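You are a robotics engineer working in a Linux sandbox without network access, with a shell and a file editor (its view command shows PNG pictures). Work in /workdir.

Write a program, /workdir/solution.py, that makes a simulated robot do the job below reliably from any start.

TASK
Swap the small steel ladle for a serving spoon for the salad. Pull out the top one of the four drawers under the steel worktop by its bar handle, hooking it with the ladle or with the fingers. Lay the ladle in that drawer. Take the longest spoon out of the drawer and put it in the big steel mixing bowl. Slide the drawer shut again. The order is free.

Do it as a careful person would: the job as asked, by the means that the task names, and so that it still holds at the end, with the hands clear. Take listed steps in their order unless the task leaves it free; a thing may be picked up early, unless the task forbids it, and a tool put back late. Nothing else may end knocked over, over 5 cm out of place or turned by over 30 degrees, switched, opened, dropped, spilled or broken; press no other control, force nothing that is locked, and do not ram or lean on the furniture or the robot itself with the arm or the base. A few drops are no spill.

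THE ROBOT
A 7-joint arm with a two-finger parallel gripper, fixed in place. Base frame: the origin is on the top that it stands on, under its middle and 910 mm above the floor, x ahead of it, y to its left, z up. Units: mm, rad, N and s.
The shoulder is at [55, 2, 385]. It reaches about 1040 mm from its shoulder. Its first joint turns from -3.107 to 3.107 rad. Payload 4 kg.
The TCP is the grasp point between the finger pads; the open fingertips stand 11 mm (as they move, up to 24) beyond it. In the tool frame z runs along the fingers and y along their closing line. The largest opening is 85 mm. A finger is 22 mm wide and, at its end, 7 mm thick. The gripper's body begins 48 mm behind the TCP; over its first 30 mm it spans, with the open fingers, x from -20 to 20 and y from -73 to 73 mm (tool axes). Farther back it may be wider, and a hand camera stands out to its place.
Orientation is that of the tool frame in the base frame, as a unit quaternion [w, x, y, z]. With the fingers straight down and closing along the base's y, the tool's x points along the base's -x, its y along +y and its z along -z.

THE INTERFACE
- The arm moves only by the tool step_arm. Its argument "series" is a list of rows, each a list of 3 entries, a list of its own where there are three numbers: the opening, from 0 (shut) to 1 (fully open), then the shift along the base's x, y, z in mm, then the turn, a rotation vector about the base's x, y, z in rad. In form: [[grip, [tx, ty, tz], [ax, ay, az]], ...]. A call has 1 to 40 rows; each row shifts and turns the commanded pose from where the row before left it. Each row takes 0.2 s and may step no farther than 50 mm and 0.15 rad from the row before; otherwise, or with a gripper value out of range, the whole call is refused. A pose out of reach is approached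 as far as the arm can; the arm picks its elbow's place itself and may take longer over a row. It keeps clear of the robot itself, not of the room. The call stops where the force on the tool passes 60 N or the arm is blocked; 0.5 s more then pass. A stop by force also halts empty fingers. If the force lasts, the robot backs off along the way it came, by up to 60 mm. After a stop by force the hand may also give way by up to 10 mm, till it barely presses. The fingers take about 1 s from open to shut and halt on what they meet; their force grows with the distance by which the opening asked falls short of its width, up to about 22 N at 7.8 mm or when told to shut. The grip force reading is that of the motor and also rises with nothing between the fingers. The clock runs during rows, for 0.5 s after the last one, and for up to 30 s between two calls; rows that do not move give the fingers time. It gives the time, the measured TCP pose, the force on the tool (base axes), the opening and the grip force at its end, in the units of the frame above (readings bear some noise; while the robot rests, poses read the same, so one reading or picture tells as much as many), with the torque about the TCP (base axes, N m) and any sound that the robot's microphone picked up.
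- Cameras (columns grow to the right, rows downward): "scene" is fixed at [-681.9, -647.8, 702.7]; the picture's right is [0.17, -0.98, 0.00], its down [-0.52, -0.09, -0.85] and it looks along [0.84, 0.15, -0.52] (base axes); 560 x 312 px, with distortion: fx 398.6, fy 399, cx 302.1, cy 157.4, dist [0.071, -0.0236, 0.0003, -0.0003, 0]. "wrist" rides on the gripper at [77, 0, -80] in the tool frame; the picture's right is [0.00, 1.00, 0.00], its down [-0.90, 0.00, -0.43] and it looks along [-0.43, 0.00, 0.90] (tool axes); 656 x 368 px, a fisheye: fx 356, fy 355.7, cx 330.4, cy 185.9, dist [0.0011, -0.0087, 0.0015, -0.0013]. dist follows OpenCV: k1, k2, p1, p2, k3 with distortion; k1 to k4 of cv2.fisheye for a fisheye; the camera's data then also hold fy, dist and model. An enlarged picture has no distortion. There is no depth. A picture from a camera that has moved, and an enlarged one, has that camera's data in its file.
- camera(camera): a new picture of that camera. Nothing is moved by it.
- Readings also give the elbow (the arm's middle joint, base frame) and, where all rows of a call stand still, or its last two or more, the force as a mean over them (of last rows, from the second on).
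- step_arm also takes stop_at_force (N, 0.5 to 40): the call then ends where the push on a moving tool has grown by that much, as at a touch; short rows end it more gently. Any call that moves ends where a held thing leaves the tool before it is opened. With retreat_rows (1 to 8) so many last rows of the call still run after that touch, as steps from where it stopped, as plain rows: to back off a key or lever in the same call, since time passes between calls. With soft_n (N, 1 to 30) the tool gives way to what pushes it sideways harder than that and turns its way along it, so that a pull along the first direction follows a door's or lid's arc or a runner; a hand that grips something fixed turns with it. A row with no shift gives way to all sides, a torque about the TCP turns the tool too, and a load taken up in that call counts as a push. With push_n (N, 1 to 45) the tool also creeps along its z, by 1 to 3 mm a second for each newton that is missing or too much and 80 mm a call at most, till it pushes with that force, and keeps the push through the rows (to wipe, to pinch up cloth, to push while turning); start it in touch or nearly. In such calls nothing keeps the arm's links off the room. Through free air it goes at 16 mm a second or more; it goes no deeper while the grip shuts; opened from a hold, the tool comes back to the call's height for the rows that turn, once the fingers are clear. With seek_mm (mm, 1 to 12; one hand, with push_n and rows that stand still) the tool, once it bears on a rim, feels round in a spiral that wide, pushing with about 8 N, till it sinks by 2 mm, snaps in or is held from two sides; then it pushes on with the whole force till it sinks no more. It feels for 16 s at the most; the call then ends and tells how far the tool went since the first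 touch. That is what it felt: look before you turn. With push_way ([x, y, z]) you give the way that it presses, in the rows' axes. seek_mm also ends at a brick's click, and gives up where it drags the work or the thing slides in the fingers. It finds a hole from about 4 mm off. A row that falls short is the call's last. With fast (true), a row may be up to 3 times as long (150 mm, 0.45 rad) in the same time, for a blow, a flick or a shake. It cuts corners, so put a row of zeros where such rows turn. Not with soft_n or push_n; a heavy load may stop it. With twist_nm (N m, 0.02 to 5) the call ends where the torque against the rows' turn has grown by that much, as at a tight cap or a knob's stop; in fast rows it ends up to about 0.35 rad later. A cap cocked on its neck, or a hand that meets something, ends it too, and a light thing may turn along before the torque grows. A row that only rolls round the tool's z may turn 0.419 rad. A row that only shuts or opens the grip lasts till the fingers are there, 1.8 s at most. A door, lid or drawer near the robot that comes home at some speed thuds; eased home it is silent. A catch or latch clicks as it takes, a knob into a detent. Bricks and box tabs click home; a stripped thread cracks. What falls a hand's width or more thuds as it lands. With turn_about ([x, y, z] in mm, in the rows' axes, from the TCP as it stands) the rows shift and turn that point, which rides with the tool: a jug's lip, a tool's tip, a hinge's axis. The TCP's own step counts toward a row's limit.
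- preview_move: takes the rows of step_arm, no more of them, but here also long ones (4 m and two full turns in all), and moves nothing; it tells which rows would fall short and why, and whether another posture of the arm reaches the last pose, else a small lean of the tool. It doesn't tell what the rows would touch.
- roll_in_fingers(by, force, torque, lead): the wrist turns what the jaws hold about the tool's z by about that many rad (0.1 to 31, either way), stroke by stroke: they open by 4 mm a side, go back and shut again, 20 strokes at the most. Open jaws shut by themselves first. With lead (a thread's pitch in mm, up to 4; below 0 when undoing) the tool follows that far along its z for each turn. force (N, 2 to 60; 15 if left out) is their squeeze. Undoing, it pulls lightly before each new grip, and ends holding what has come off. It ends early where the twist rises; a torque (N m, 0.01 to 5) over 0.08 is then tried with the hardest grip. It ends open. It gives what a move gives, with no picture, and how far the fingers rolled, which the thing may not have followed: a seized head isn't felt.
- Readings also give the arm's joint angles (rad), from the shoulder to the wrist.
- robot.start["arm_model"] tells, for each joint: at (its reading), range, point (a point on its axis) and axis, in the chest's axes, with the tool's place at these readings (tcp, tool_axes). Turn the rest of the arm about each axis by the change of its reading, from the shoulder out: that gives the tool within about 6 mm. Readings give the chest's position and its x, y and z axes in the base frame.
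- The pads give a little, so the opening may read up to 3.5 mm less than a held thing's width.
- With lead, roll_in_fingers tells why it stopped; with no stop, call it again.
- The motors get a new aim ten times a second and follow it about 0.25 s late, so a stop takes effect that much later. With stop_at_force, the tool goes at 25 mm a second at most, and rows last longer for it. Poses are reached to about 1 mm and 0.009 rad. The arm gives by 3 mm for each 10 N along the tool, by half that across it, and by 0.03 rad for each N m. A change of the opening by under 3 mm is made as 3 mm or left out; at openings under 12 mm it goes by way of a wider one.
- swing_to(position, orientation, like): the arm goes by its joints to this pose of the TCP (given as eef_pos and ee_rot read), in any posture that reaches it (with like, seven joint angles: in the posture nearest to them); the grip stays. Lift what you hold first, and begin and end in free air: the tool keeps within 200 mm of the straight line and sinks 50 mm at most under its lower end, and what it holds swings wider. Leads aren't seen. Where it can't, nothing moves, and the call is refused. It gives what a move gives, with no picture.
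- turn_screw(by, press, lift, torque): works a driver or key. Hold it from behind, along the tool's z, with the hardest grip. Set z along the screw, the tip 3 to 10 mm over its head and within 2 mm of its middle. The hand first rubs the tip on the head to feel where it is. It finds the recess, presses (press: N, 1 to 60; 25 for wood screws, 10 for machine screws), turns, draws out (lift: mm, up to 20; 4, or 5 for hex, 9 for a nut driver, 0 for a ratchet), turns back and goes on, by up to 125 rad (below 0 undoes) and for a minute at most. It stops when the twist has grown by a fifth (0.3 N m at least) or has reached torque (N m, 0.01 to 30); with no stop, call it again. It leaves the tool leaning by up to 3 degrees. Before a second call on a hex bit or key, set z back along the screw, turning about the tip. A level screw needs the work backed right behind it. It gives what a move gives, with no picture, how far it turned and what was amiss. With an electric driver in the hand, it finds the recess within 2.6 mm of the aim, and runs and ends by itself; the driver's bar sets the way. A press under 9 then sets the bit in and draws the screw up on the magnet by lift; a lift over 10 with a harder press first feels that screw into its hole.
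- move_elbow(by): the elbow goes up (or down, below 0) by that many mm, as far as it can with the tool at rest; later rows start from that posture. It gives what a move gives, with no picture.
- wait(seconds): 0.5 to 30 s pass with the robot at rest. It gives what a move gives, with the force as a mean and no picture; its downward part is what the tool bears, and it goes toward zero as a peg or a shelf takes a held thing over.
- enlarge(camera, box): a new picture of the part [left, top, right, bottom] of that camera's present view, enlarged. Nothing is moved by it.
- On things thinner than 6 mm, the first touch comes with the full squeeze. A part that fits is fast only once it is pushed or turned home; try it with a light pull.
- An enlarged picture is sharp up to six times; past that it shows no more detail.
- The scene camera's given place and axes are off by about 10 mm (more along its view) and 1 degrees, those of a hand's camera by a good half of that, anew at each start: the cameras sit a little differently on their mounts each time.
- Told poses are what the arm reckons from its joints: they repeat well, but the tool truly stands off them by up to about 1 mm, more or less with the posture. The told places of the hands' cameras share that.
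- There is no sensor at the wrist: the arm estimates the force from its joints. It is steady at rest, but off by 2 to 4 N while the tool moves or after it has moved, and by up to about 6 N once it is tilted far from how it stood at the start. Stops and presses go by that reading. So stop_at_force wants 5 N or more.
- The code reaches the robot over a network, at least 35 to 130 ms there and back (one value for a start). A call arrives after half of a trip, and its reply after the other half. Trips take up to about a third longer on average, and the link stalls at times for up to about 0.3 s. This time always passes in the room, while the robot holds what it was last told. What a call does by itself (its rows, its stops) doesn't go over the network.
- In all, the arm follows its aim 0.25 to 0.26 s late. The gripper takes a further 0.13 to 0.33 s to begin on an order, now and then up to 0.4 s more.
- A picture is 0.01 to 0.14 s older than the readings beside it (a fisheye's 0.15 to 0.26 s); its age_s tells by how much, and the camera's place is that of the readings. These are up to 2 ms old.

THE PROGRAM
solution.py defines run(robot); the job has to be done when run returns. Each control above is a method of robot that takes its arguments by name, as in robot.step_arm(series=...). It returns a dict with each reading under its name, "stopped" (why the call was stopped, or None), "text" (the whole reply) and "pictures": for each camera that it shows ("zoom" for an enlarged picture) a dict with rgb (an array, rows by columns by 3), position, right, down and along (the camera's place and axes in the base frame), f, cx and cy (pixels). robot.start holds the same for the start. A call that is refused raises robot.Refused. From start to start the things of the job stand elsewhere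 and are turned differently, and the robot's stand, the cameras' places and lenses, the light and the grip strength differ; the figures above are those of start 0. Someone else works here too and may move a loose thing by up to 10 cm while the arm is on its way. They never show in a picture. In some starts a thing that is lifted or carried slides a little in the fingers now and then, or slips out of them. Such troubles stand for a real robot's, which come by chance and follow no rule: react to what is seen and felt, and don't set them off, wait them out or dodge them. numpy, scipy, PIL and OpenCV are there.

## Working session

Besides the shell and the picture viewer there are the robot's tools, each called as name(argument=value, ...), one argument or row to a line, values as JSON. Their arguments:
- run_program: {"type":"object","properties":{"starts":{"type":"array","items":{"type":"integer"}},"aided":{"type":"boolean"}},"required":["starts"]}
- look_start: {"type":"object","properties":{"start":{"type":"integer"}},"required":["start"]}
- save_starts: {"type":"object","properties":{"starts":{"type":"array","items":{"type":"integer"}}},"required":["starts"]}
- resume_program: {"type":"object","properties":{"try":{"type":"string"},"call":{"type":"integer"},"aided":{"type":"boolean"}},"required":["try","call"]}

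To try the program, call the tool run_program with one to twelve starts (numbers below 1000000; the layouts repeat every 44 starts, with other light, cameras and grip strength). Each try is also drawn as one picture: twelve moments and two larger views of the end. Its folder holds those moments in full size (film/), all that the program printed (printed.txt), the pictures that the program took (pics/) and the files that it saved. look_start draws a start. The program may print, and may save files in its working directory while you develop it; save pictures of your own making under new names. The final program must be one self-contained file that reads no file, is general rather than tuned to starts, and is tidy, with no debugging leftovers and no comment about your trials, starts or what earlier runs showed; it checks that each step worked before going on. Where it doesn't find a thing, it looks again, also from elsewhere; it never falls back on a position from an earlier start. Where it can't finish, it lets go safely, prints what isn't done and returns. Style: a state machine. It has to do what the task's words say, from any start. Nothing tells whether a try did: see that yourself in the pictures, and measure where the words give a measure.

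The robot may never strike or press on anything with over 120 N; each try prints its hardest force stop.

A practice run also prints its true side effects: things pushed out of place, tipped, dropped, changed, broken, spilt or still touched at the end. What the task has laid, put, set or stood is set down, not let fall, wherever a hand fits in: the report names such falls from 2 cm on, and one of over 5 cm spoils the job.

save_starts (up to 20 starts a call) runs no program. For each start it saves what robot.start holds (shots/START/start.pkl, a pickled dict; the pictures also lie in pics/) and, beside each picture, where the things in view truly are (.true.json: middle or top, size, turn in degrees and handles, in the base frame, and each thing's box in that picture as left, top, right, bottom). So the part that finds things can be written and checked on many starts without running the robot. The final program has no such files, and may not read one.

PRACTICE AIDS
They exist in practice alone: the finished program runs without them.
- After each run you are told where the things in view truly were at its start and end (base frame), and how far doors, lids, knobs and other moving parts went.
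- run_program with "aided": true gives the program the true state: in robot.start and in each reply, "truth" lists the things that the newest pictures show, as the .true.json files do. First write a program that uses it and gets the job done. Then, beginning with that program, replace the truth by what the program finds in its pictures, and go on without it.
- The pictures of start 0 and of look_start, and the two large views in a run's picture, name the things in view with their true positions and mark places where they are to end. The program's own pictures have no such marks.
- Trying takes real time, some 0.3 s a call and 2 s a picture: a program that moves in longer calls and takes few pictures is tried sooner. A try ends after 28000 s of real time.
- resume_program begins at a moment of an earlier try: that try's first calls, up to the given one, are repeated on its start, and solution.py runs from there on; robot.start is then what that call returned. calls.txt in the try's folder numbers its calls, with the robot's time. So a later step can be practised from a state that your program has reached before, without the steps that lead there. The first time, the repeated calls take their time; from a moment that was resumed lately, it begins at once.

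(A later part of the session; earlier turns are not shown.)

```bash
cd /workdir; cat dev/p_plan.py
```

```text
# ---------------------------------------------------------------- the things and the room

class Shape:
    """A utensil as it lies on its back: u runs towards its head, v across it and z up from the top.

    The handle has rows of u, half width and z. The head is its rim, shrunk by some scale at each depth.
    grips are the u at which to take it and rolls the ways in which it may lie, the likely ones first. roll_cost
    tells how much a radian of roll counts against what a picture shows.
    """

    def __init__(self, name, handle, end, rim, inward, rings, grips, rolls, roll_cost):
        self.name, self.handle, self.rim, self.inward = name, np.array(handle, float), rim, np.array(inward, float)
        self.grips, self.rolls, self.roll_cost = grips, rolls, roll_cost
        middle = (rim.min(axis=0) + rim.max(axis=0)) / 2
        self.head = np.vstack([middle + scale * (rim - middle) + depth * self.inward for depth, scale in rings])
        sides = self.sides(np.linspace(*self.handle[[0, -1], 0], 14))
        self.points = np.vstack([*sides, end, self.head[::max(len(rim) // 12, 1)]])
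        self.tips = np.array([self.spine(self.handle[0, 0]), middle])

    def half_width(self, u):
        return np.interp(u, *self.handle[:, :2].T)

    def spine(self, u):
        return np.stack([u, 0 * u, np.interp(u, *self.handle[:, ::2].T)], axis=-1)

    def sides(self, u, toward=UP):
        """The handle's two edges as seen from this way; its cross section is an oval, 4 mm thick."""
        radii = np.column_stack([0 * u, self.half_width(u), 0 * u + 2.0])
        stretched = radii * [0, toward[2], -toward[1]]
        edge = radii * stretched / (np.linalg.norm(stretched, axis=1, keepdims=True) + 1e-9)
        return [self.spine(u) + side * edge for side in (1, -1)]


def circle(centre, normal, radius):
    angles = np.linspace(0, 2 * np.pi, 49)
    return centre + radius * np.column_stack([np.cos(angles), np.sin(angles)]) @ axes_from(normal, [1, 0, 0])[:, :2].T


def mirrored(half):
    """The closed curve made of this half and its mirror image."""
    half = np.array(half, float)
    return np.vstack([half, half[::-1] * [1, -1, 1], half[:1]])


LADLE = Shape("ladle", [(-86, 9.6, 28.6), (-50, 7.1, 21), (0, 5.1, 8.5), (35, 4.4, 4), (58, 4.9, 4)],
              end=mirrored([(-100, 9, 13), (-91, 8, 0)]), rim=circle([73.4, 0, 29.5], [-0.964, 0, 0.264], 28.6),
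              inward=(0.964, 0, -0.264), rings=((0, 1), (16, 0.91), (23, 0.74), (29.8, 0.27)),
              grips=(-15, -35, -55), rolls=((0,), (0.7, -0.7), (1.4, -1.4, 2.2, -2.2, 3.14)), roll_cost=0.01)
SPOON = Shape("spoon", [(-131, 6, 2), (-121, 8.1, 2.3), (-99, 7.5, 2.6), (-49, 6.1, 8), (0, 3.8, 15.5), (30, 3.2, 18.5),
                        (53, 4.8, 17)], end=mirrored([(-132, 4, 0), (-112, 8, 0)]),
              rim=mirrored([(54.5, 5, 13), (58, 11.5, 13), (63, 17.2, 13), (70, 22.7, 13.2), (80, 27.2, 13.7),
                            (92, 28.7, 14.3), (104, 27.4, 15), (116, 23.3, 16), (127, 16.7, 16.5), (135.5, 8, 17)]),
              inward=(0, 0, -1), rings=((0, 1), (7, 0.72), (12.5, 0.36), (14.5, 0.05)),
              grips=(12, -28, 28, -8, -48, -68), rolls=((0,), (0.28, -0.28)), roll_cost=0.1)


class Utensil:
    """A shape at a place."""

    def __init__(self, shape, origin, axes):
        self.shape, self.origin, self.axes = shape, np.asarray(origin, float), axes

    @classmethod
    def lying(cls, shape, place, bearing, roll=0.0):
        """At rest on a level top, the middle of its handle over this place and its head towards this bearing."""
        rolled = turn([1, 0, 0], roll)
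        points = shape.points @ rolled.T
        a, b = (part[part[:, 2].argmin()] for part in (points[points[:, 0] < 0], points[points[:, 0] > 0]))
        axes = turn(UP, bearing) @ turn([0, 1, 0], np.arctan2(b[2] - a[2], b[0] - a[0])) @ rolled
        return cls(shape, place - axes @ shape.spine(0.0) * [1, 1, 0] - (shape.points @ axes[2]).min() * UP, axes)

    def at(self, local):
        return self.origin + np.asarray(local) @ self.axes.T

    def ends(self):
        """The end of the handle and the middle of the head."""
        return self.at(self.shape.tips)

    def rest(self):
        """The place, bearing and roll of a lying utensil."""
        place = np.append(self.at(self.shape.spine(0.0))[:2], self.at(self.shape.points)[:, 2].min())
        return place, np.arctan2(self.axes[1, 0], self.axes[0, 0]), np.arctan2(*self.axes[2, 1:])

    def ground(self):
        """The height of the top that a lying utensil is on: the drawer's floor or the worktop."""
        return FLOOR if self.origin[2] < FLOOR / 2 else 0.0

    def in_tool(self, p, R):
        return Utensil(self.shape, R.T @ (self.origin - p), R.T @ self.axes)

    def carried(self, p, R):
        """Where a utensil given in tool axes is while the tool is at this pose."""
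        return Utensil(self.shape, p + R @ self.origin, R @ self.axes)

    def tool_pose(self, goal):
        """The tool pose that brings a utensil given in tool axes to goal."""
        R = goal.axes @ self.axes.T
        return goal.origin - R @ self.origin, R


class Bowl:
    """The mixing bowl: the middle of its foot, and its axes, since it may stand a little tilted on something."""

    def __init__(self, place, tilt=(0.0, 0.0)):
        self.foot = np.array([place[0], place[1], 40 * np.hypot(*tilt)])
        self.axes = Rotation.from_rotvec([*tilt, 0]).as_matrix()
        self.top = self.foot + BOWL_HEIGHT * self.axes[:, 2]

    def holding(self, thing, bearing):
        """A thing given in the bowl's axes, turned round in the bowl to this bearing."""
        return thing.carried(self.foot, self.axes @ turn(UP, bearing))


BOWL_RADIUS, BOWL_HEIGHT = 129.0, 125.0
BOWL_PROFILE = np.array([(0, 4), (55, 4), (80, 20), (100, 45), (114, 80), (123, 122), (130, 124)], float)
FLOOR, WALL_TOP, HALF_WIDTH, FRONT_WALL, BACK_WALL = -150.0, -73.0, 254.0, 74.0, 560.0      # inside the shut top drawer
BAR_HEIGHT, DRAWER_PITCH = -113.0, 144.0
EDGE = 18.0                 # the worktop's edge, behind the shut drawer's bar
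SHUT, UNLATCHED, FULL_PULL = 6.0, 120.0, 472.0      # how far the drawer is out
COLUMN_RADIUS = 65.0        # the arm's own foot
HANDLE_OPENING = 32.0
PICK_OPENING = 36.0
CLOSING_STEPS = (PICK_OPENING, 27.0, 20.0)
HOVER = 130.0


class Room:
    """What is known of the furniture and the things, and how clear of it all the hand is."""

    def __init__(self, arm):
        self.arm = arm
        self.frame = None           # its origin lies over the middle of the shut drawer's handle
        self.pulled = 0.0
        self.bowl = None
        self.ladle = None
        self.spoon_in_bowl = None

    def boxes(self):
        """Worktop, cabinets under and over it, the drawer's front and walls, and other things on the top."""
        out = self.pulled
        return [((-2000, EDGE, -40), (2000, 900, 0)),
                ((-2000, 40, -900), (-HALF_WIDTH, 900, -40)),
                ((HALF_WIDTH, 40, -900), (2000, 900, -40)),
                ((-290, 40, -900), (290, 900, -160)),
                ((-290, 55, -62), (290, 900, -40)),
                ((-2000, 430, 580), (2000, 900, 1300)),
                ((-290, 40 - out, -190), (290, 59 - out, -43)),
                ((-270, 40 - out, -190), (270, FRONT_WALL - out, WALL_TOP)),
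                ((-270, 40 - out, -190), (-HALF_WIDTH, 40, WALL_TOP)),
                ((HALF_WIDTH, 40 - out, -190), (270, 40, WALL_TOP)),
                ((-270, BACK_WALL - out, -190), (270, 900, WALL_TOP)),
                ((-2000, -20, 0), (2000, 900, 135)) if self.bowl is None else ((-2000, 400, 0), (2000, 900, 320))]

    def gaps(self, points, resting):
        """The distance of each point from the room; resting points may touch what things lie on."""
        local = self.frame.local(points)
        gaps = [box_distance(local, low, high) for low, high in self.boxes()]
        gaps[0] = np.where(resting & (local[:, 1] > EDGE) & (local[:, 2] > -10), np.inf, gaps[0])
        gaps.append(np.where(resting | (local[:, 1] < 40 - self.pulled), np.inf, local[:, 2] - FLOOR))
        gaps.append(segment_distance(points, self.arm.shoulder * [1, 1, 0], self.arm.shoulder) - COLUMN_RADIUS)
        if self.bowl is not None:
            x, y, z = ((points - self.bowl.foot) @ self.bowl.axes).T
            section = np.column_stack([np.hypot(x, y), z])
            gaps += [segment_distance(section, a, b) for a, b in zip(BOWL_PROFILE, BOWL_PROFILE[1:])]
        if self.spoon_in_bowl is not None:
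            gaps.append(segment_distance(points, *self.spoon_in_bowl.ends()) - 15)
        return np.min(gaps, axis=0)

    def clearance(self, p, R, opening, held=None):
        """The gap between the room and the hand with what it holds."""
        centres, radii = self.arm.balls(p, R, opening)
        gap = (self.gaps(centres, radii < 5.5) - radii).min()
        if held is not None:
            gap = min(gap, self.gaps(held.carried(p, R).at(held.shape.points), np.array(True)).min())
        return float(gap)

    def headroom(self, p, R, opening, held=None):
        """The height of the hand and what it holds over the worktop, where other things may stand."""
        centres, radii = hand_balls(p, R, opening)
        points = centres - radii[:, None] * UP
        if held is not None:
            points = np.vstack([points, held.carried(p, R).at(held.shape.points)])
        local = self.frame.local(points)
        return local[local[:, 1] > EDGE, 2].min(initial=np.inf)


# ---------------------------------------------------------------- planning

class HandleMoves:
    """Tool poses at the drawer's bar. slope turns the tool about the bar, lean tips it along the bar."""

    def __init__(self, arm, room):
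        self.arm, self.room = arm, room
        self.side = np.sign(np.dot(room.frame.origin - arm.shoulder, room.frame.x))

    def way(self, lean, slope):
        frame = self.room.frame
        return frame.x * self.side * np.sin(lean) + (frame.y * np.sin(slope) - UP * np.cos(slope)) * np.cos(lean)

    def bar(self, offset, pulled):
        return self.room.frame.at(-offset * self.side, -pulled, BAR_HEIGHT)

    def pinch(self, lean, slope, pulled):
        """The bar between the pads, the upper finger behind it."""
        z = self.way(lean, slope)
        return self.bar(25, pulled) - 8 * z, axes_from(z, self.room.frame.x * self.side)

    def hook(self, pulled, gap=0.0):
        """The shut fingers between the bar and the drawer's front."""
        R = axes_from(self.way(0.45, np.interp(pulled, (140, 240), (0.3, 0.05))), -self.room.frame.y)
        return self.bar(52, pulled) - (17 + gap) * R[:, 0] - 11 * R[:, 2], R

    def push(self, lean, pulled, gap=0.0):
        """The shut fingers against the bar's outer side."""
        R = axes_from(self.way(lean, np.interp(pulled, (120, 320), (0.45, 0.0))), -self.room.frame.y)
        return self.bar(78, pulled) + (17 + gap) * R[:, 0] - 8 * R[:, 2], R

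    def pinch_angles(self, pulled):
        """The most upright pinch that clears the worktop and stays in reach up to pulled."""
        for lean, slope in itertools.product(np.radians(np.arange(25, 56, 5)), np.radians(np.arange(40, 76, 2.5))):
            p, R = self.pinch(lean, slope, self.room.pulled)
            if (self.room.clearance(p, R, HANDLE_OPENING) > 6
                    and self.arm.reaches((p - 100 * R[:, 2], R), (p, R), self.pinch(lean, slope, pulled))):
                return lean, slope
        raise Trouble("the drawer's handle is out of reach")

    def push_lean(self, pulled):
        """The most upright push that is in reach from a drawer this far out till it is shut, or None."""
        return next((lean for lean in (0.35, 0.52, 0.7) if self.arm.reaches(
            *(self.push(lean, out, gap=9) for out in np.linspace(pulled, -20, 8)), spare=4)), None)

    def longest_pull(self):
        """How far the drawer can be drawn out and still be pushed back."""
        return next(pulled for pulled in np.arange(FULL_PULL, -1, -4)
                    if pulled == 0 or self.arm.reaches(self.hook(pulled), spare=4) and self.push_lean(pulled + 3))


def grasps(arm, room, thing, grip):
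    """Grasps across a handle with the fingertips just over the top that it lies on.

    Those that are upright, roomy and near the place grip on the handle come first.
    """
    shape, (place, bearing, _), options, tight = thing.shape, thing.rest(), [], []
    way = heading(bearing)
    for pitch, roll, camera_side in itertools.product(np.arange(-44, 45, 4), np.arange(-44, 45, 4), (1, -1)):
        R = axes_from(turn(way, np.radians(roll)) @ turn(np.cross(UP, way), np.radians(pitch)) @ -UP, way * camera_side)
        cost = abs(pitch) + 2.2 * abs(roll) + (shape is SPOON and camera_side == 1) * 40 - 4 * np.dot(R[:, 0], level(place))
        options += [(cost + 0.4 * abs(u - grip), float(u), R) for u in shape.grips]
    for _, u, R in sorted(options, key=lambda option: option[0]):
        p = thing.at(shape.spine(u)) - 12 * R[:, 2]
        if not arm.reaches((p, R)):
            continue
        lowest = min(lowest_point(p, R, opening) for opening in (CLOSING_STEPS[-1], 8))
        p = p + R[:, 2] * (place[2] + 1.5 - lowest) / R[2, 2]
        deepest = max(np.dot(thing.at(side[0]) - p, R[:, 2]) for side in shape.sides(np.array([u])))
        if (deepest < tip_reach(8) - 4.5 and room.clearance(p, R, PICK_OPENING) > 4
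                and arm.reaches((p - HOVER * R[:, 2], R), (p, R), (p + 50 * UP, R))):
            gap = min(room.clearance(p - back * R[:, 2], R, PICK_OPENING) for back in (0, 40, 80, HOVER))
            if gap > 8:
                yield p, R
            elif gap > 4:
                tight.append((p, R))
    yield from tight


def plan_lift(arm, room, held, p, R, height):
    """Tool poses that raise a held thing from where it lay, drawing it from under the worktop or the bowl first."""
    def clear(poses, gap):
        return all(room.clearance(*pose, 12, held) > gap for pose in between(poses, 15))

    frame, start, loose = room.frame, min(room.clearance(p, R, 12, held), 8) - 1, (p + 35 * UP, R)
    if not clear([(p, R), loose], start):
        return None
    for out, aside, tip in sorted(itertools.product(np.arange(-20, 221, 20), (0, -30, 30, -70, 70), (0, 0.25, -0.25)),
                                  key=lambda option: abs(option[0]) + 2 * abs(option[1]) + 200 * abs(option[2])):
        free = (p + (35 + 100 * abs(tip)) * UP - out * frame.y + aside * frame.x, turn(frame.x, tip) @ R)
        if room.clearance(*free, 12, held) > 10:
            top = (arm.raised(*free, height), free[1])
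            if (top[0] is not None and arm.reaches((p, R), free, top, spare=4)
                    and clear([top, free], 10) and clear([free, loose], start)):
                return [loose, free, top]
    return None


@functools.lru_cache(maxsize=None)
def leaning_spoon(lean, roll, skew=0.0):
    """The spoon in a bowl at the origin: its handle just over the rim at +x, its head just over the inner wall."""
    axes = turn(UP, np.pi + skew) @ turn([0, 1, 0], lean) @ turn([1, 0, 0], roll)
    origins = [BOWL_RADIUS - 4, 0, BOWL_HEIGHT + 4] - SPOON.spine(np.arange(-125.0, 20)) @ axes.T
    x, y, z = np.moveaxis(origins[:, None] + SPOON.head @ axes.T, -1, 0)
    return Utensil(SPOON, origins[np.argmax(np.all(z > np.interp(np.hypot(x, y), *BOWL_PROFILE.T) + 2, axis=1))], axes)


def plan_lean(arm, room, held):
    """The tool pose that leans the spoon in the bowl with its handle out of the way, or None."""
    options = []
    for lean, roll, bearing in itertools.product((0.67, 0.78), (0, 0.17, -0.17, 0.35, -0.35), np.arange(0, 6.28, 0.175)):
        goal = room.bowl.holding(leaning_spoon(lean, roll), bearing)
        p, R = held.tool_pose(goal)
        joints, end = arm.posture(p, R, spare=4), goal.ends()[0]
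        depth = room.frame.local(end)[1]
        if joints is None or depth > 370 or np.hypot(*(end - arm.shoulder)[:2]) < 140:
            continue
        near_ladle = 0 if room.ladle is None else max(260 - np.hypot(*(end - room.ladle.origin)[:2]), 0)
        cost = (12 * lean + 4 * abs(roll) + 0.5 * abs(joints[4]) + 2 * max(abs(joints[6]) - 2, 0) + max(0.8 - joints[3], 0)
                + 3 * max(0.6 - joints[5], 0) + (max(EDGE + 100 - depth, 0) + near_ladle) / 60)
        options.append((cost, p, R))
    for _, p, R in sorted(options, key=lambda option: option[0]):
        if (arm.reaches((p + 160 * UP, R), (p, R), (p - 110 * R[:, 2], R), spare=4)
                and all(room.clearance(p - back * R[:, 2], R, 30) > 10 for back in (0, 50, 110))):
            return p, R
    return None


def plan_lay(arm, room, thing, held, floor_map):
    """The tool pose that lays a thing, held as it lay, on a roomy part of the drawer's floor with little turning; or None."""
    frame, options, (_, bearing_now, roll_now) = room.frame, [], thing.rest()
    fingers = (grid((-11, 12, 22), (-25, 26, 50), (15, 16)) - held.origin) @ held.axes
    places = grid((-230, 231, 10), (FRONT_WALL + 16 - room.pulled, EDGE - 20, 10), (FLOOR, FLOOR + 1))
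    places = frame.origin + places @ frame.axes.T
    for bearing, more_roll in itertools.product(np.arctan2(frame.x[1], frame.x[0]) + np.radians(np.arange(0, 360, 15)),
                                                (0, 0.25, -0.25, 0.5, -0.5)):
        lying = Utensil.lying(held.shape, np.zeros(3), bearing, roll_now + more_roll)
        p, R = held.tool_pose(lying)
        drop = max(2 - lowest_point(p, R, PICK_OPENING), 0)
        footprint = lying.at(np.vstack([held.shape.points, fingers]))
        gaps = floor_map.gap(frame.local(places[:, None] + footprint)[..., :2]).min(axis=1)
        cost = 3 * np.arccos(np.cos(bearing - bearing_now)) + 30 * abs(more_roll) + drop
        options += [(cost - min(gaps[i], 40) - gaps[i] / 10, places[i] + p + drop * UP, R)
                    for i in np.flatnonzero((gaps > 4) & (drop < 10) & arm.spans(places + p, R))]
    for _, p, R in sorted(options, key=lambda option: option[0]):
        above = list(between([(p, R), (p + (130 - p[2]) * UP, R)], 25))
        if (arm.reaches((p - 120 * R[:, 2], R), (p, R), *above)
                and all(room.clearance(p - back * R[:, 2], R, opening) > 10
                        for back, opening in ((120, FULL_OPENING), (110, FULL_OPENING), (60, PICK_OPENING)))
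                and all(room.clearance(*pose, PICK_OPENING, held) > 10 for pose in above)):
            return p, R
    return None


def plan_rake(arm, room, thing):
    """How to rake a thing into the open part of the drawer, or None.

    It gives a tool pose with the shut fingertips behind the handle or in the hollow of the head, and a shift from there.
    """
    frame, shape, options, (place, bearing, _) = room.frame, thing.shape, [], thing.rest()
    local = frame.local(place)[:2]
    to_open = frame.axes[:, :2] @ (np.clip(local, (-120, FRONT_WALL + 100 - room.pulled), (120, -80)) - local)
    way = heading(bearing + np.pi / 2)
    if thing.ground() != FLOOR or abs(np.dot(way, to_open)) < 10:
        return None
    way *= np.sign(np.dot(way, to_open))
    spots = [(abs(u) / 60 + (24 - behind) / 4, thing.at(shape.spine(u)), behind)
             for u in np.linspace(12, shape.handle[0, 0] + 15, 4) for behind in (24, 16)]
    if np.dot(thing.axes[2], shape.inward) < -0.7:
        spots.append((0.3, thing.ends()[1], 0))
    for back, aside, spin in grid((0, 1.3, 0.2), (-0.9, 1, 0.3), (0, 6.2, np.pi / 12)):
        z = unit(aside * np.cross(UP, way) - back * way - UP)
        R = turn(z, spin) @ axes_from(z, way)
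        options += [(cost + back + abs(aside), spot - behind * np.hypot(1, back) * way, R) for cost, spot, behind in spots]
    for _, spot, R in sorted(options, key=lambda option: option[0]):
        p = spot + R[:, 2] * (max(spot[2] - 10, FLOOR + 1.5) - lowest_point(spot, R, 0)) / R[2, 2]
        poses = [(end - back * R[:, 2], R) for end in (p, p + 45 * way) for back in (0, 40, 80, HOVER)]
        centres, radii = hand_balls(p, R, 0)
        if (np.all((centres[:, 2] - radii)[radii > 6.5] > FLOOR + 24) and arm.reaches(*poses)
                and all(room.clearance(*pose, 0) > 7 for pose in poses)):
            return p, R, 45 * way
    return None


def plan_view(arm, room, target, distance, way=-UP):
    """A tool pose from which the hand camera looks at target as nearly this way as it can."""
    out, options = level(target - arm.shoulder), []
    for lean, spin in itertools.product((0, 0.2, -0.2, 0.4, -0.4, 0.65, 0.9, 1.2), np.radians(np.arange(0, 360, 20))):
        along = unit(unit(way) + lean * out)
        p, R = camera_pose(target - distance * along, along, turn(along, spin) @ axes_from(along, UP + out)[:, 0])
        joints = arm.posture(p, R)
        if joints is not None:
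            options.append((8 * abs(lean) + 0.6 * abs(joints[4]) + 0.25 * abs(joints[6] - arm.joints[6])
                            + 2 * max(0.7 - joints[5], 0), p, R))
    for _, p, R in sorted(options, key=lambda option: option[0]):
        if room.clearance(p, R, FULL_OPENING) > 30 and room.headroom(p, R, FULL_OPENING) > 90:
            return p, R
    return None


def plan_route(arm, room, p, R, held=None):
    """Where to rise to, and where to come down from, on the lowest clear way to a pose; or None."""
    def margins(poses):
        return np.min([(room.clearance(*pose, arm.opening, held), room.headroom(*pose, arm.opening, held))
                       for pose in poses], axis=0)

    if not arm.reaches((p, R), spare=2):
        return None
    ends, routes = [(arm.p, arm.R), (p, R)], []
    for height in (-np.inf, 60, 130, 200, 270, 340, 410):
        start, goal = (arm.raised(*end, height) for end in ends)
        if start is None or goal is None:
            continue
        first = arm.posture(start, arm.R, spare=4) if start[2] > arm.p[2] else arm.joints
        across = [arm.tool_pose(joints) for joints in np.linspace(first, arm.posture(goal, R, spare=2), 16)[1:]]
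        routes.append((margins(between([ends[0], (start, arm.R), *across, ends[1]], 25)), (start, goal)))
        if np.all(routes[-1][0] > np.minimum(margins(ends) - 3, (25, 90))):
            return routes[-1][1]
    return next((route for margin, route in routes if np.all(margin > np.minimum(margins(ends) - 3, (10, 60)))), None)
```

```bash
cd /workdir; cat dev/p_job.py
```

```text
# ---------------------------------------------------------------- the job

State = enum.Enum("State", "SURVEY FIND_DRAWER FIND_THINGS UNLATCH DRAW_OUT TAKE_SPOON PUT_SPOON TAKE_LADLE LAY_LADLE "
                           "SHUT_DRAWER WITHDRAW DONE")
MAX_TRIES = 5
# For trouble in a state: the state to try again from, and the state to go on with once the tries are used up.
ON_TROUBLE = {
    State.SURVEY: (State.SURVEY, State.DONE),
    State.FIND_DRAWER: (State.SURVEY, State.DONE),
    State.FIND_THINGS: (State.FIND_THINGS, State.DONE),
    State.UNLATCH: (State.UNLATCH, State.SHUT_DRAWER),
    State.DRAW_OUT: (State.DRAW_OUT, State.SHUT_DRAWER),
    State.TAKE_SPOON: (State.TAKE_SPOON, State.TAKE_LADLE),
    State.PUT_SPOON: (State.TAKE_SPOON, State.TAKE_LADLE),
    State.TAKE_LADLE: (State.TAKE_LADLE, State.SHUT_DRAWER),
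    State.LAY_LADLE: (State.TAKE_LADLE, State.SHUT_DRAWER),
    State.SHUT_DRAWER: (State.SHUT_DRAWER, State.WITHDRAW),
    State.WITHDRAW: (State.WITHDRAW, State.DONE),
}


# A place in the counter's frame to look at: from how far, how much slanting into the counter, and with the whole lens?
View = collections.namedtuple("View", "place distance slant wide", defaults=(0.0, False))


class Job:
    """The state machine. Each state is a method that checks its own result and returns the next state."""

    def __init__(self, robot):
        self.robot = robot
        self.arm = Arm(robot)
        self.room = Room(self.arm)
        self.mount = np.zeros(6)
        self.tries = collections.Counter()      # how often each state ran into trouble
        self.takes = collections.Counter()      # how often the fingers went for each utensil
        self.side = None            # on which side of the robot, along the counter, the job lies
        self.release = None         # the tool pose at which to let go of a held thing
        self.way_back = []          # tool poses that take a held thing back to where it lay
        self.ladle_laid = False
        self.drawer_shut = True

    def run(self):
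        state = State.SURVEY
        while state is not State.DONE:
            try:
                state = getattr(self, state.name.lower())()
            except (Trouble, self.robot.Refused) as trouble:
                print(f"{state.name}: {trouble}")
                self.get_clear()
                self.tries[state] += 1
                state = ON_TROUBLE[state][self.tries[state] >= MAX_TRIES]
        undone = [words for words, done in (("the longest spoon is not in the bowl", self.room.spoon_in_bowl),
                                            ("the ladle is not in the drawer", self.ladle_laid),
                                            ("the drawer is not shut", self.drawer_shut)) if not done]
        print("Not done: " + "; ".join(undone) + "." if undone else "Done.")

    # ------------------------------------------------------------ moving

    def go(self, p, R):
        """Rises as far as need be, goes across and comes down. The way across is planned anew from the raised posture."""
        arm = self.arm
        for _ in range(4):
            route = plan_route(arm, self.room, p, R, arm.held)
            if route is None:
                break
            if arm.miss(route[0], arm.R) < 8:
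                arm.travel(route[1], R)
                arm.line(p, R)
                return
            arm.line(route[0])
        raise OutOfReach("no way there is clear")

    def approach(self, p, R, slow, force=8.0):
        """The last stretch to a pose, slowly and ready for a touch; how far short of it the tool stays."""
        self.arm.line(p + slow, R, step=25)
        self.arm.follow([(p, R)], step=5, stop_at_force=force)
        return float(np.linalg.norm(self.arm.p - p))

    def back_off(self, distance):
        self.arm.line(self.arm.p - distance * self.arm.R[:, 2], step=25)

    def let_go(self, opening):
        """Lets go of the held thing, draws the hand back, and gives where the thing was left."""
        thing, self.arm.held = self.arm.held.carried(self.arm.p, self.arm.R), None
        self.arm.set_opening(opening)
        self.back_off(110)
        self.arm.set_opening(FULL_OPENING)
        return thing

    def get_clear(self):
        """After trouble: takes a held thing back to where it lay, and draws the empty hand away."""
        arm, failures = self.arm, (Trouble, self.robot.Refused)
        with contextlib.suppress(*failures):
            if arm.held is not None:
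                self.go(*self.way_back[0])
                arm.follow(self.way_back[1:-1], step=20)
                self.approach(*self.way_back[-1], 35 * UP)
                self.let_go(PICK_OPENING)
                return
        with contextlib.suppress(*failures):
            if arm.held is not None:
                arm.follow([(arm.p + (FLOOR - arm.p[2]) * UP, arm.R)], step=5, stop_at_force=8)
        arm.held = None
        with contextlib.suppress(*failures):
            if arm.grip == 0 and arm.opening > EMPTY:
                arm.set_opening(HANDLE_OPENING)
            if self.room.frame is not None and arm.p[2] < 200:
                self.back_off(90)
        with contextlib.suppress(*failures):
            if arm.p[2] < 60:
                arm.line(arm.p + 60 * UP)
            arm.set_opening(FULL_OPENING)

    # ------------------------------------------------------------ looking

    def snap(self, wide):
        """What the hand camera shows once the arm has come to rest: all of it, or its middle square enlarged."""
        self.arm.note(self.robot.wait(seconds=0.5))
        if wide:
            return self.robot.camera(camera="wrist")["pictures"]["wrist"]
        height, width = self.robot.start["pictures"]["wrist"]["rgb"].shape[:2]
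        box = [(width - height) // 2, 0, (width + height) // 2, height]
        return self.robot.enlarge(camera="wrist", box=box)["pictures"]["zoom"]

    def picture(self, wide=False):
        return Picture(self.snap(wide), self.mount, self.arm.opening)

    def look(self, views):
        """Pictures of the views that are in reach."""
        pictures, frame = [], self.room.frame
        for view in views:
            pose = plan_view(self.arm, self.room, frame.at(*view.place), view.distance, view.slant * frame.y - UP)
            if pose is not None:
                with contextlib.suppress(OutOfReach):
                    self.go(*pose)
                    pictures.append(self.picture(view.wide))
        return pictures

    def search(self, find, *rounds):
        """Takes the views of one round after another till find gives something for a round's pictures; else None."""
        found = (find(pictures) for pictures in map(self.look, rounds) if pictures)
        return next((result for result in found if result is not None), None)

    def worktop_views(self):
        """Rounds of views that cover more and more of the worktop."""
        return ([View((x * self.side, 170, 0), 500) for x in (-190, 190)],
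                [View((x * self.side, 140, 0), 420, 0.35) for x in (130, -130)],
                [View((x * self.side, 200, 0), 480) for x in (-430, 430)])

    def drawer_views(self):
        """Rounds of views of the open drawer: from above, then slanting in under the worktop."""
        middle = (FRONT_WALL - self.room.pulled + EDGE) / 2
        return ([View((x * self.side, middle, FLOOR), 460) for x in (-110, 110)],
                [View((0, EDGE - 50, FLOOR), 480, 0.6)],
                [View((x * self.side, EDGE, FLOOR), 400, 0.9) for x in (-130, 130)])

    def inspect(self, thing):
        """Looks from close by at where a utensil is thought to lie; gives it as it is seen, and how well it shows."""
        room, height = self.room, thing.ground()
        for _ in range(2):
            x, y, _ = room.frame.local(thing.ends().mean(axis=0))
            hidden = room.frame.local(thing.at(thing.shape.points))[:, 1].max() - EDGE + 25 if height == FLOOR else 0
            slant = max(hidden, 0) / 110 + 0.1 * (sum(self.tries.values()) % 3)
            views = ([View((x, y, height), 360, slant + more)] for more in (0, 0.25, 0.5))
            seen, quality = self.search(lambda pictures: find_lying(thing.shape, pictures, room, height, thing),
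                                        *views) or (None, 0.0)
            if quality < MAYBE or np.linalg.norm(seen.origin - thing.origin) < 40:
                break
            thing = seen
        return seen, quality

    def seek(self, shape, rounds, expected=None):
        """A lying utensil, checked from close by: the first that surely shows, else the likeliest; or None."""
        best = highest([(None, LIKELY), self.inspect(expected)]) if expected else (None, LIKELY)
        for views in rounds:
            if best[1] > SURE:
                break
            thing, quality = find_lying(shape, self.look(views), self.room, views[0].place[2])
            if quality > MAYBE:
                seen, close = self.inspect(thing)
                agrees = close > MAYBE and np.abs(seen.ends() - thing.ends()).max() < 15
                best = highest([best, (seen, max(close, quality) if agrees else close)])
        return best[0]

    def seek_bowl(self):
        room = self.room
        rounds = [] if room.bowl is None else [[View(room.frame.local(room.bowl.top), 400)]]
        bowl = self.search(lambda pictures: find_bowl(pictures, room), *rounds, *self.worktop_views())
        if bowl is None:
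            raise Trouble("the mixing bowl is not to be seen")
        room.bowl = bowl

    def seek_spoon_in_bowl(self):
        """Looks into the bowl and notes whether the spoon is in it."""
        def find(pictures):
            room.bowl = find_bowl(pictures, room) or room.bowl
            return find_in_bowl(pictures[0], room)

        room = self.room
        place = room.frame.local(room.bowl.top)
        room.spoon_in_bowl = self.search(find, [View(place, 400)], [View(place, 350, 0.3)])
        return room.spoon_in_bowl

    def measure_pull(self):
        """How far the drawer is out. What the arm reckons is finer than a picture, so it stands if the picture agrees."""
        room = self.room
        views = ((room.pulled, 0.35 if room.pulled < 60 else 0.1), (room.pulled, 0.7), (100, 0.4), (330, 0.2))
        seen = self.search(lambda pictures: find_pull(pictures[0], room.frame),
                           *([View((0, -out, BAR_HEIGHT), 340, slant)] for out, slant in views))
        if seen is None:
            raise Trouble("the drawer's handle is not to be seen")
        if abs(seen - room.pulled) > 7:
            room.pulled = max(seen, 0.0)
        return room.pulled

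    # ------------------------------------------------------------ picking up

    def plan_take(self, thing, height, plan_release):
        """A grasp of a utensil, the poses that lift it to this height, and the pose at which to let it go; or None."""
        grip = thing.shape.grips[self.takes[thing.shape] % 2]
        for p, R in itertools.islice(grasps(self.arm, self.room, thing, grip), 100):
            held = thing.in_tool(p, R)
            lift = plan_lift(self.arm, self.room, held, p, R, height)
            release = lift and plan_release(thing, held)
            if release:
                return p, R, lift, release
        return None

    def rake(self, thing):
        """Draws a utensil that cannot be grasped into the open with the shut fingertips."""
        arm, plan = self.arm, plan_rake(self.arm, self.room, thing)
        if plan is None:
            raise Trouble(f"the {thing.shape.name} is out of reach")
        p, R, shift = plan
        arm.set_opening(0)
        self.go(p - HOVER * R[:, 2], R)
        if self.approach(p, R, -50 * R[:, 2], force=6) > 10:
            raise Trouble("the fingers met something on their way down")
        arm.follow([(arm.p + shift, R)], step=4, stop_at_force=12)
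        arm.line(arm.p + 5 * UP - 25 * R[:, 2])
        self.back_off(90)
        arm.set_opening(FULL_OPENING)

    def take(self, thing, height, plan_release):
        """Takes a utensil by its handle and lifts it to this height."""
        arm, name = self.arm, thing.shape.name
        plan = self.plan_take(thing, height, plan_release)
        for _ in range(4):
            if plan is None:
                self.rake(thing)
                thing, quality = self.inspect(thing)
                if quality < LIKELY:
                    raise Trouble(f"the {name} is no longer to be seen")
                plan = self.plan_take(thing, height, plan_release)
        if plan is None:
            raise Trouble(f"no grasp of the {name} is in reach")
        p, R, lift, self.release = plan
        self.go(p - HOVER * R[:, 2], R)
        self.takes[thing.shape] += 1
        self.close_in(p, R)
        if arm.set_opening(0) > 22:
            raise Trouble(f"the fingers shut on something wider than the {name}'s handle")
        arm.held, self.way_back = thing.in_tool(p, R), lift[::-1] + [(p, R)]
        if not (arm.follow(lift[:1], step=8) and arm.follow(lift[1:], step=25)):
            raise Trouble(f"the {name} does not come free")

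    def close_in(self, p, R):
        """Brings the fingers down round a handle; a hand that leans narrows them on the way to keep them off the top."""
        slow = -60 * R[:, 2]
        for opening in CLOSING_STEPS:
            back = max(lowest_point(p, R, CLOSING_STEPS[-1]) - lowest_point(p, R, opening), 0) / -R[2, 2]
            self.arm.set_opening(opening)
            if self.approach(p - back * R[:, 2], R, slow + back * R[:, 2]) > 6:
                raise Trouble("the fingers met something on their way down")
            if back < 1:
                return
            slow = self.arm.p - p

    # ------------------------------------------------------------ states

    def survey(self):
        """Looks down from high up where the scene camera points, to learn the hand camera's mount and the top's edge."""
        arm, start, room = self.arm, self.robot.start["pictures"], self.room
        scene = start["scene"]
        aim = scene["position"] - scene["along"] * scene["position"][2] / scene["along"][2]
        attempt = self.tries[State.SURVEY] + self.tries[State.FIND_DRAWER]
        bearing = np.arctan2(aim[1], aim[0]) + 0.15 * attempt * (-1) ** attempt
        shots = []
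        for out in (heading(bearing + offset) for offset in (-0.3, 0.3, 0.0)):
            pose = camera_pose(arm.shoulder * [1, 1, 0] + 430 * out + 530 * UP, -UP, out)
            (arm.travel if room.frame is None else self.go)(*pose)
            shots.append(self.snap(wide=True))
        mount = find_mount([Picture(shot, self.mount, None) for shot in shots + [start["wrist"]]])
        eye, p, R = Picture(shots[-1], mount, None).eye, arm.p, arm.R
        for spin in (turn(out, 0.65 * np.sign(arm.joints[0])), turn(UP, 1.5)):
            arm.travel(eye + spin @ (p - eye), spin @ R)
            shots.append(self.snap(wide=True))
        *downwards, aside, spun = (Picture(shot, mount, arm.opening) for shot in shots)
        self.mount = find_turn(downwards[-1], spun, aside, mount)
        for picture in downwards + [spun]:
            picture.set_mount(self.mount)
        room.frame = find_edge(downwards + [spun])
        if room.frame is None:
            raise Trouble("the worktop's edge is not to be seen")
        self.side = np.sign(np.dot(aim, room.frame.x))
        return State.FIND_DRAWER

    def find_drawer(self):
        """Looks along the front under the worktop for the stack of four drawers."""
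        room = self.room
        along = self.search(lambda pictures: find_drawers(pictures[0], room.frame),
                            *([View((x * self.side, 0, -160), 430, 1.0, wide=True)] for x in (560, 750, 350)))
        if along is None:
            raise Trouble("the drawers are not to be seen")
        room.frame = Frame(room.frame.at(along, 0, 0), room.frame.y)
        return State.FIND_THINGS

    def find_things(self):
        """Looks over the worktop, sets the frame right by its edge, and finds the bowl and the ladle."""
        room, pictures = self.room, self.look(self.worktop_views()[0])
        if pictures:
            room.frame = fit_edge(pictures, room.frame)
            room.bowl = find_bowl(pictures, room)
        if room.bowl is None:
            self.seek_bowl()
        ladle, quality = find_lying(LADLE, pictures, room, 0.0)
        room.ladle = ladle if quality > SURE else self.seek(LADLE, self.worktop_views())
        if room.ladle is None:
            raise Trouble("the ladle is not to be seen")
        return State.UNLATCH

    def unlatch(self):
        """Takes the bar between the fingers and pulls the drawer off its catch, far enough to hook it from above."""
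        arm, room = self.arm, self.room
        if self.measure_pull() > UNLATCHED - 15:
            return State.DRAW_OUT
        moves = HandleMoves(arm, room)
        angles = moves.pinch_angles(UNLATCHED)
        p, R = moves.pinch(*angles, room.pulled)
        self.go(p - 100 * R[:, 2], R)
        arm.set_opening(HANDLE_OPENING)
        if self.approach(p, R, -35 * R[:, 2], force=12) > 6 or not 7 < arm.set_opening(0) < 16:
            raise Trouble("the fingers did not get round the bar")
        self.drawer_shut = False
        off_catch = moves.pinch(*angles, min(room.pulled + 50, UNLATCHED))
        if arm.follow([off_catch], step=3):
            arm.follow([moves.pinch(*angles, UNLATCHED)], step=12, start=off_catch)
        room.pulled += np.dot(p - arm.p, room.frame.y)
        arm.set_opening(HANDLE_OPENING)
        self.back_off(70)
        arm.set_opening(FULL_OPENING)
        if self.measure_pull() < UNLATCHED - 15:
            raise Trouble("the drawer did not follow the hand")
        return State.DRAW_OUT

    def draw_out(self):
        """Hooks the shut fingers behind the bar and draws the drawer out as far as the arm can push it back from."""
        arm, room = self.arm, self.room
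        moves = HandleMoves(arm, room)
        goal = moves.longest_pull()
        if self.tries[State.DRAW_OUT] and self.measure_pull() > goal - 25:
            return State.TAKE_SPOON
        p, R = moves.hook(room.pulled, gap=4)
        arm.set_opening(0)
        self.go(p - 80 * R[:, 2], R)
        if self.approach(p, R, -40 * R[:, 2], force=10) > 6:
            raise Trouble("the fingers did not get behind the bar")
        path = [moves.hook(pulled) for pulled in np.linspace(room.pulled + 15, goal - 20, 5)]
        if arm.follow(path, step=14):
            arm.follow([moves.hook(goal - 3)], step=5, stop_at_force=12, start=path[-1])
        room.pulled += np.dot(p - arm.p, room.frame.y)
        arm.follow([(arm.p + 2 * room.frame.y, arm.R)])
        self.back_off(110)
        arm.set_opening(FULL_OPENING)
        if self.measure_pull() < goal - 25:
            raise Trouble("the drawer did not come all the way")
        return State.TAKE_SPOON

    def take_spoon(self):
        """Looks where the bowl is by now and that it is empty, then takes the spoon from wherever it lies."""
        arm, room = self.arm, self.room
        if self.seek_spoon_in_bowl():
            return State.TAKE_LADLE
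        spoon = self.seek(SPOON, self.drawer_views() + self.worktop_views())
        if spoon is None:
            raise Trouble("the longest spoon is not to be seen")
        self.take(spoon, 170, lambda _, held: plan_lean(arm, room, held))
        return State.PUT_SPOON

    def put_spoon(self):
        """Leans the spoon in the bowl; looks from over the bowl, and again before letting go, that it has stayed."""
        def stayed():
            return moved < 6 or bowl_shows(self.picture(wide=True), room)

        arm, room, moved = self.arm, self.room, np.inf
        for _ in range(4):
            pose = plan_lean(arm, room, arm.held)
            if pose is None:
                raise Trouble("the bowl is out of reach with this hold of the spoon")
            p, R = pose
            self.go(p + 150 * UP, R)
            if stayed():
                if self.approach(p, R, 110 * UP) < 40 and stayed():
                    break
                arm.line(p + 150 * UP, R, step=15)
            before = room.bowl
            self.seek_bowl()
            moved = np.linalg.norm(room.bowl.top - before.top)
        else:
            raise Trouble("the spoon does not go into the bowl")
        room.spoon_in_bowl = self.let_go(30)
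        if not self.seek_spoon_in_bowl():
            raise Trouble("the spoon is not to be seen in the bowl")
        return State.TAKE_LADLE

    def take_ladle(self):
        """Maps the free part of the drawer's floor, then takes the ladle from wherever it lies."""
        room = self.room
        from_above, *slanting = self.drawer_views()
        floor_map = self.search(lambda pictures: FloorMap(pictures, room), from_above)
        if floor_map is None:
            raise Trouble("the drawer's floor is not to be seen")
        ladle = self.seek(LADLE, (from_above, *self.worktop_views(), *slanting), room.ladle)
        if ladle is None:
            raise Trouble("the ladle is not to be seen")
        room.ladle, self.ladle_laid = ladle, ladle.ground() == FLOOR
        self.take(ladle, 110, lambda thing, held: plan_lay(self.arm, room, thing, held, floor_map))
        self.ladle_laid = False
        return State.LAY_LADLE

    def lay_ladle(self):
        p, R = self.release
        self.go(p + (130 - p[2]) * UP, R)
        self.approach(p, R, 35 * UP)
        ladle = self.let_go(PICK_OPENING)
        if self.seek(LADLE, self.drawer_views(), ladle) is None:
            raise Trouble("the ladle is not to be seen in the drawer")
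        self.ladle_laid = True
        return State.SHUT_DRAWER

    def shut_drawer(self):
        """Pushes on the bar with the shut fingers, and eases the drawer home till its catch clicks."""
        arm, room = self.arm, self.room
        if self.drawer_shut:
            return State.WITHDRAW
        moves, force = HandleMoves(arm, room), min(25 + 8 * self.tries[State.SHUT_DRAWER], 40)
        lean = moves.push_lean(self.measure_pull()) or 0.7
        p, R = moves.push(lean, room.pulled, gap=9)
        arm.set_opening(0)
        self.go(p - 100 * R[:, 2], R)
        if self.approach(p, R, -40 * R[:, 2], force=10) > 6:
            raise Trouble("the fingers did not get in front of the bar")
        path = [moves.push(lean, pulled) for pulled in np.linspace(room.pulled + 9, min(room.pulled + 9, 25), 6)]
        if arm.follow(path, step=14):
            arm.follow([moves.push(lean, -25)], step=4, stop_at_force=force, start=path[-1])
        pressed_home = arm.clicked or force == 40
        room.pulled = max(room.pulled + 7 + np.dot(p - arm.p, room.frame.y), 0.0)
        arm.line(arm.p - 15 * room.frame.y - 80 * arm.R[:, 2], step=25)
        arm.set_opening(FULL_OPENING)
        if self.measure_pull() > SHUT or not pressed_home:
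            raise Trouble("the drawer is not home")
        self.drawer_shut = True
        return State.WITHDRAW

    def withdraw(self):
        """Ends high over the bowl, with a last look that the spoon is still in it."""
        self.seek_spoon_in_bowl()
        return State.DONE


def run(robot):
    Job(robot).run()
```

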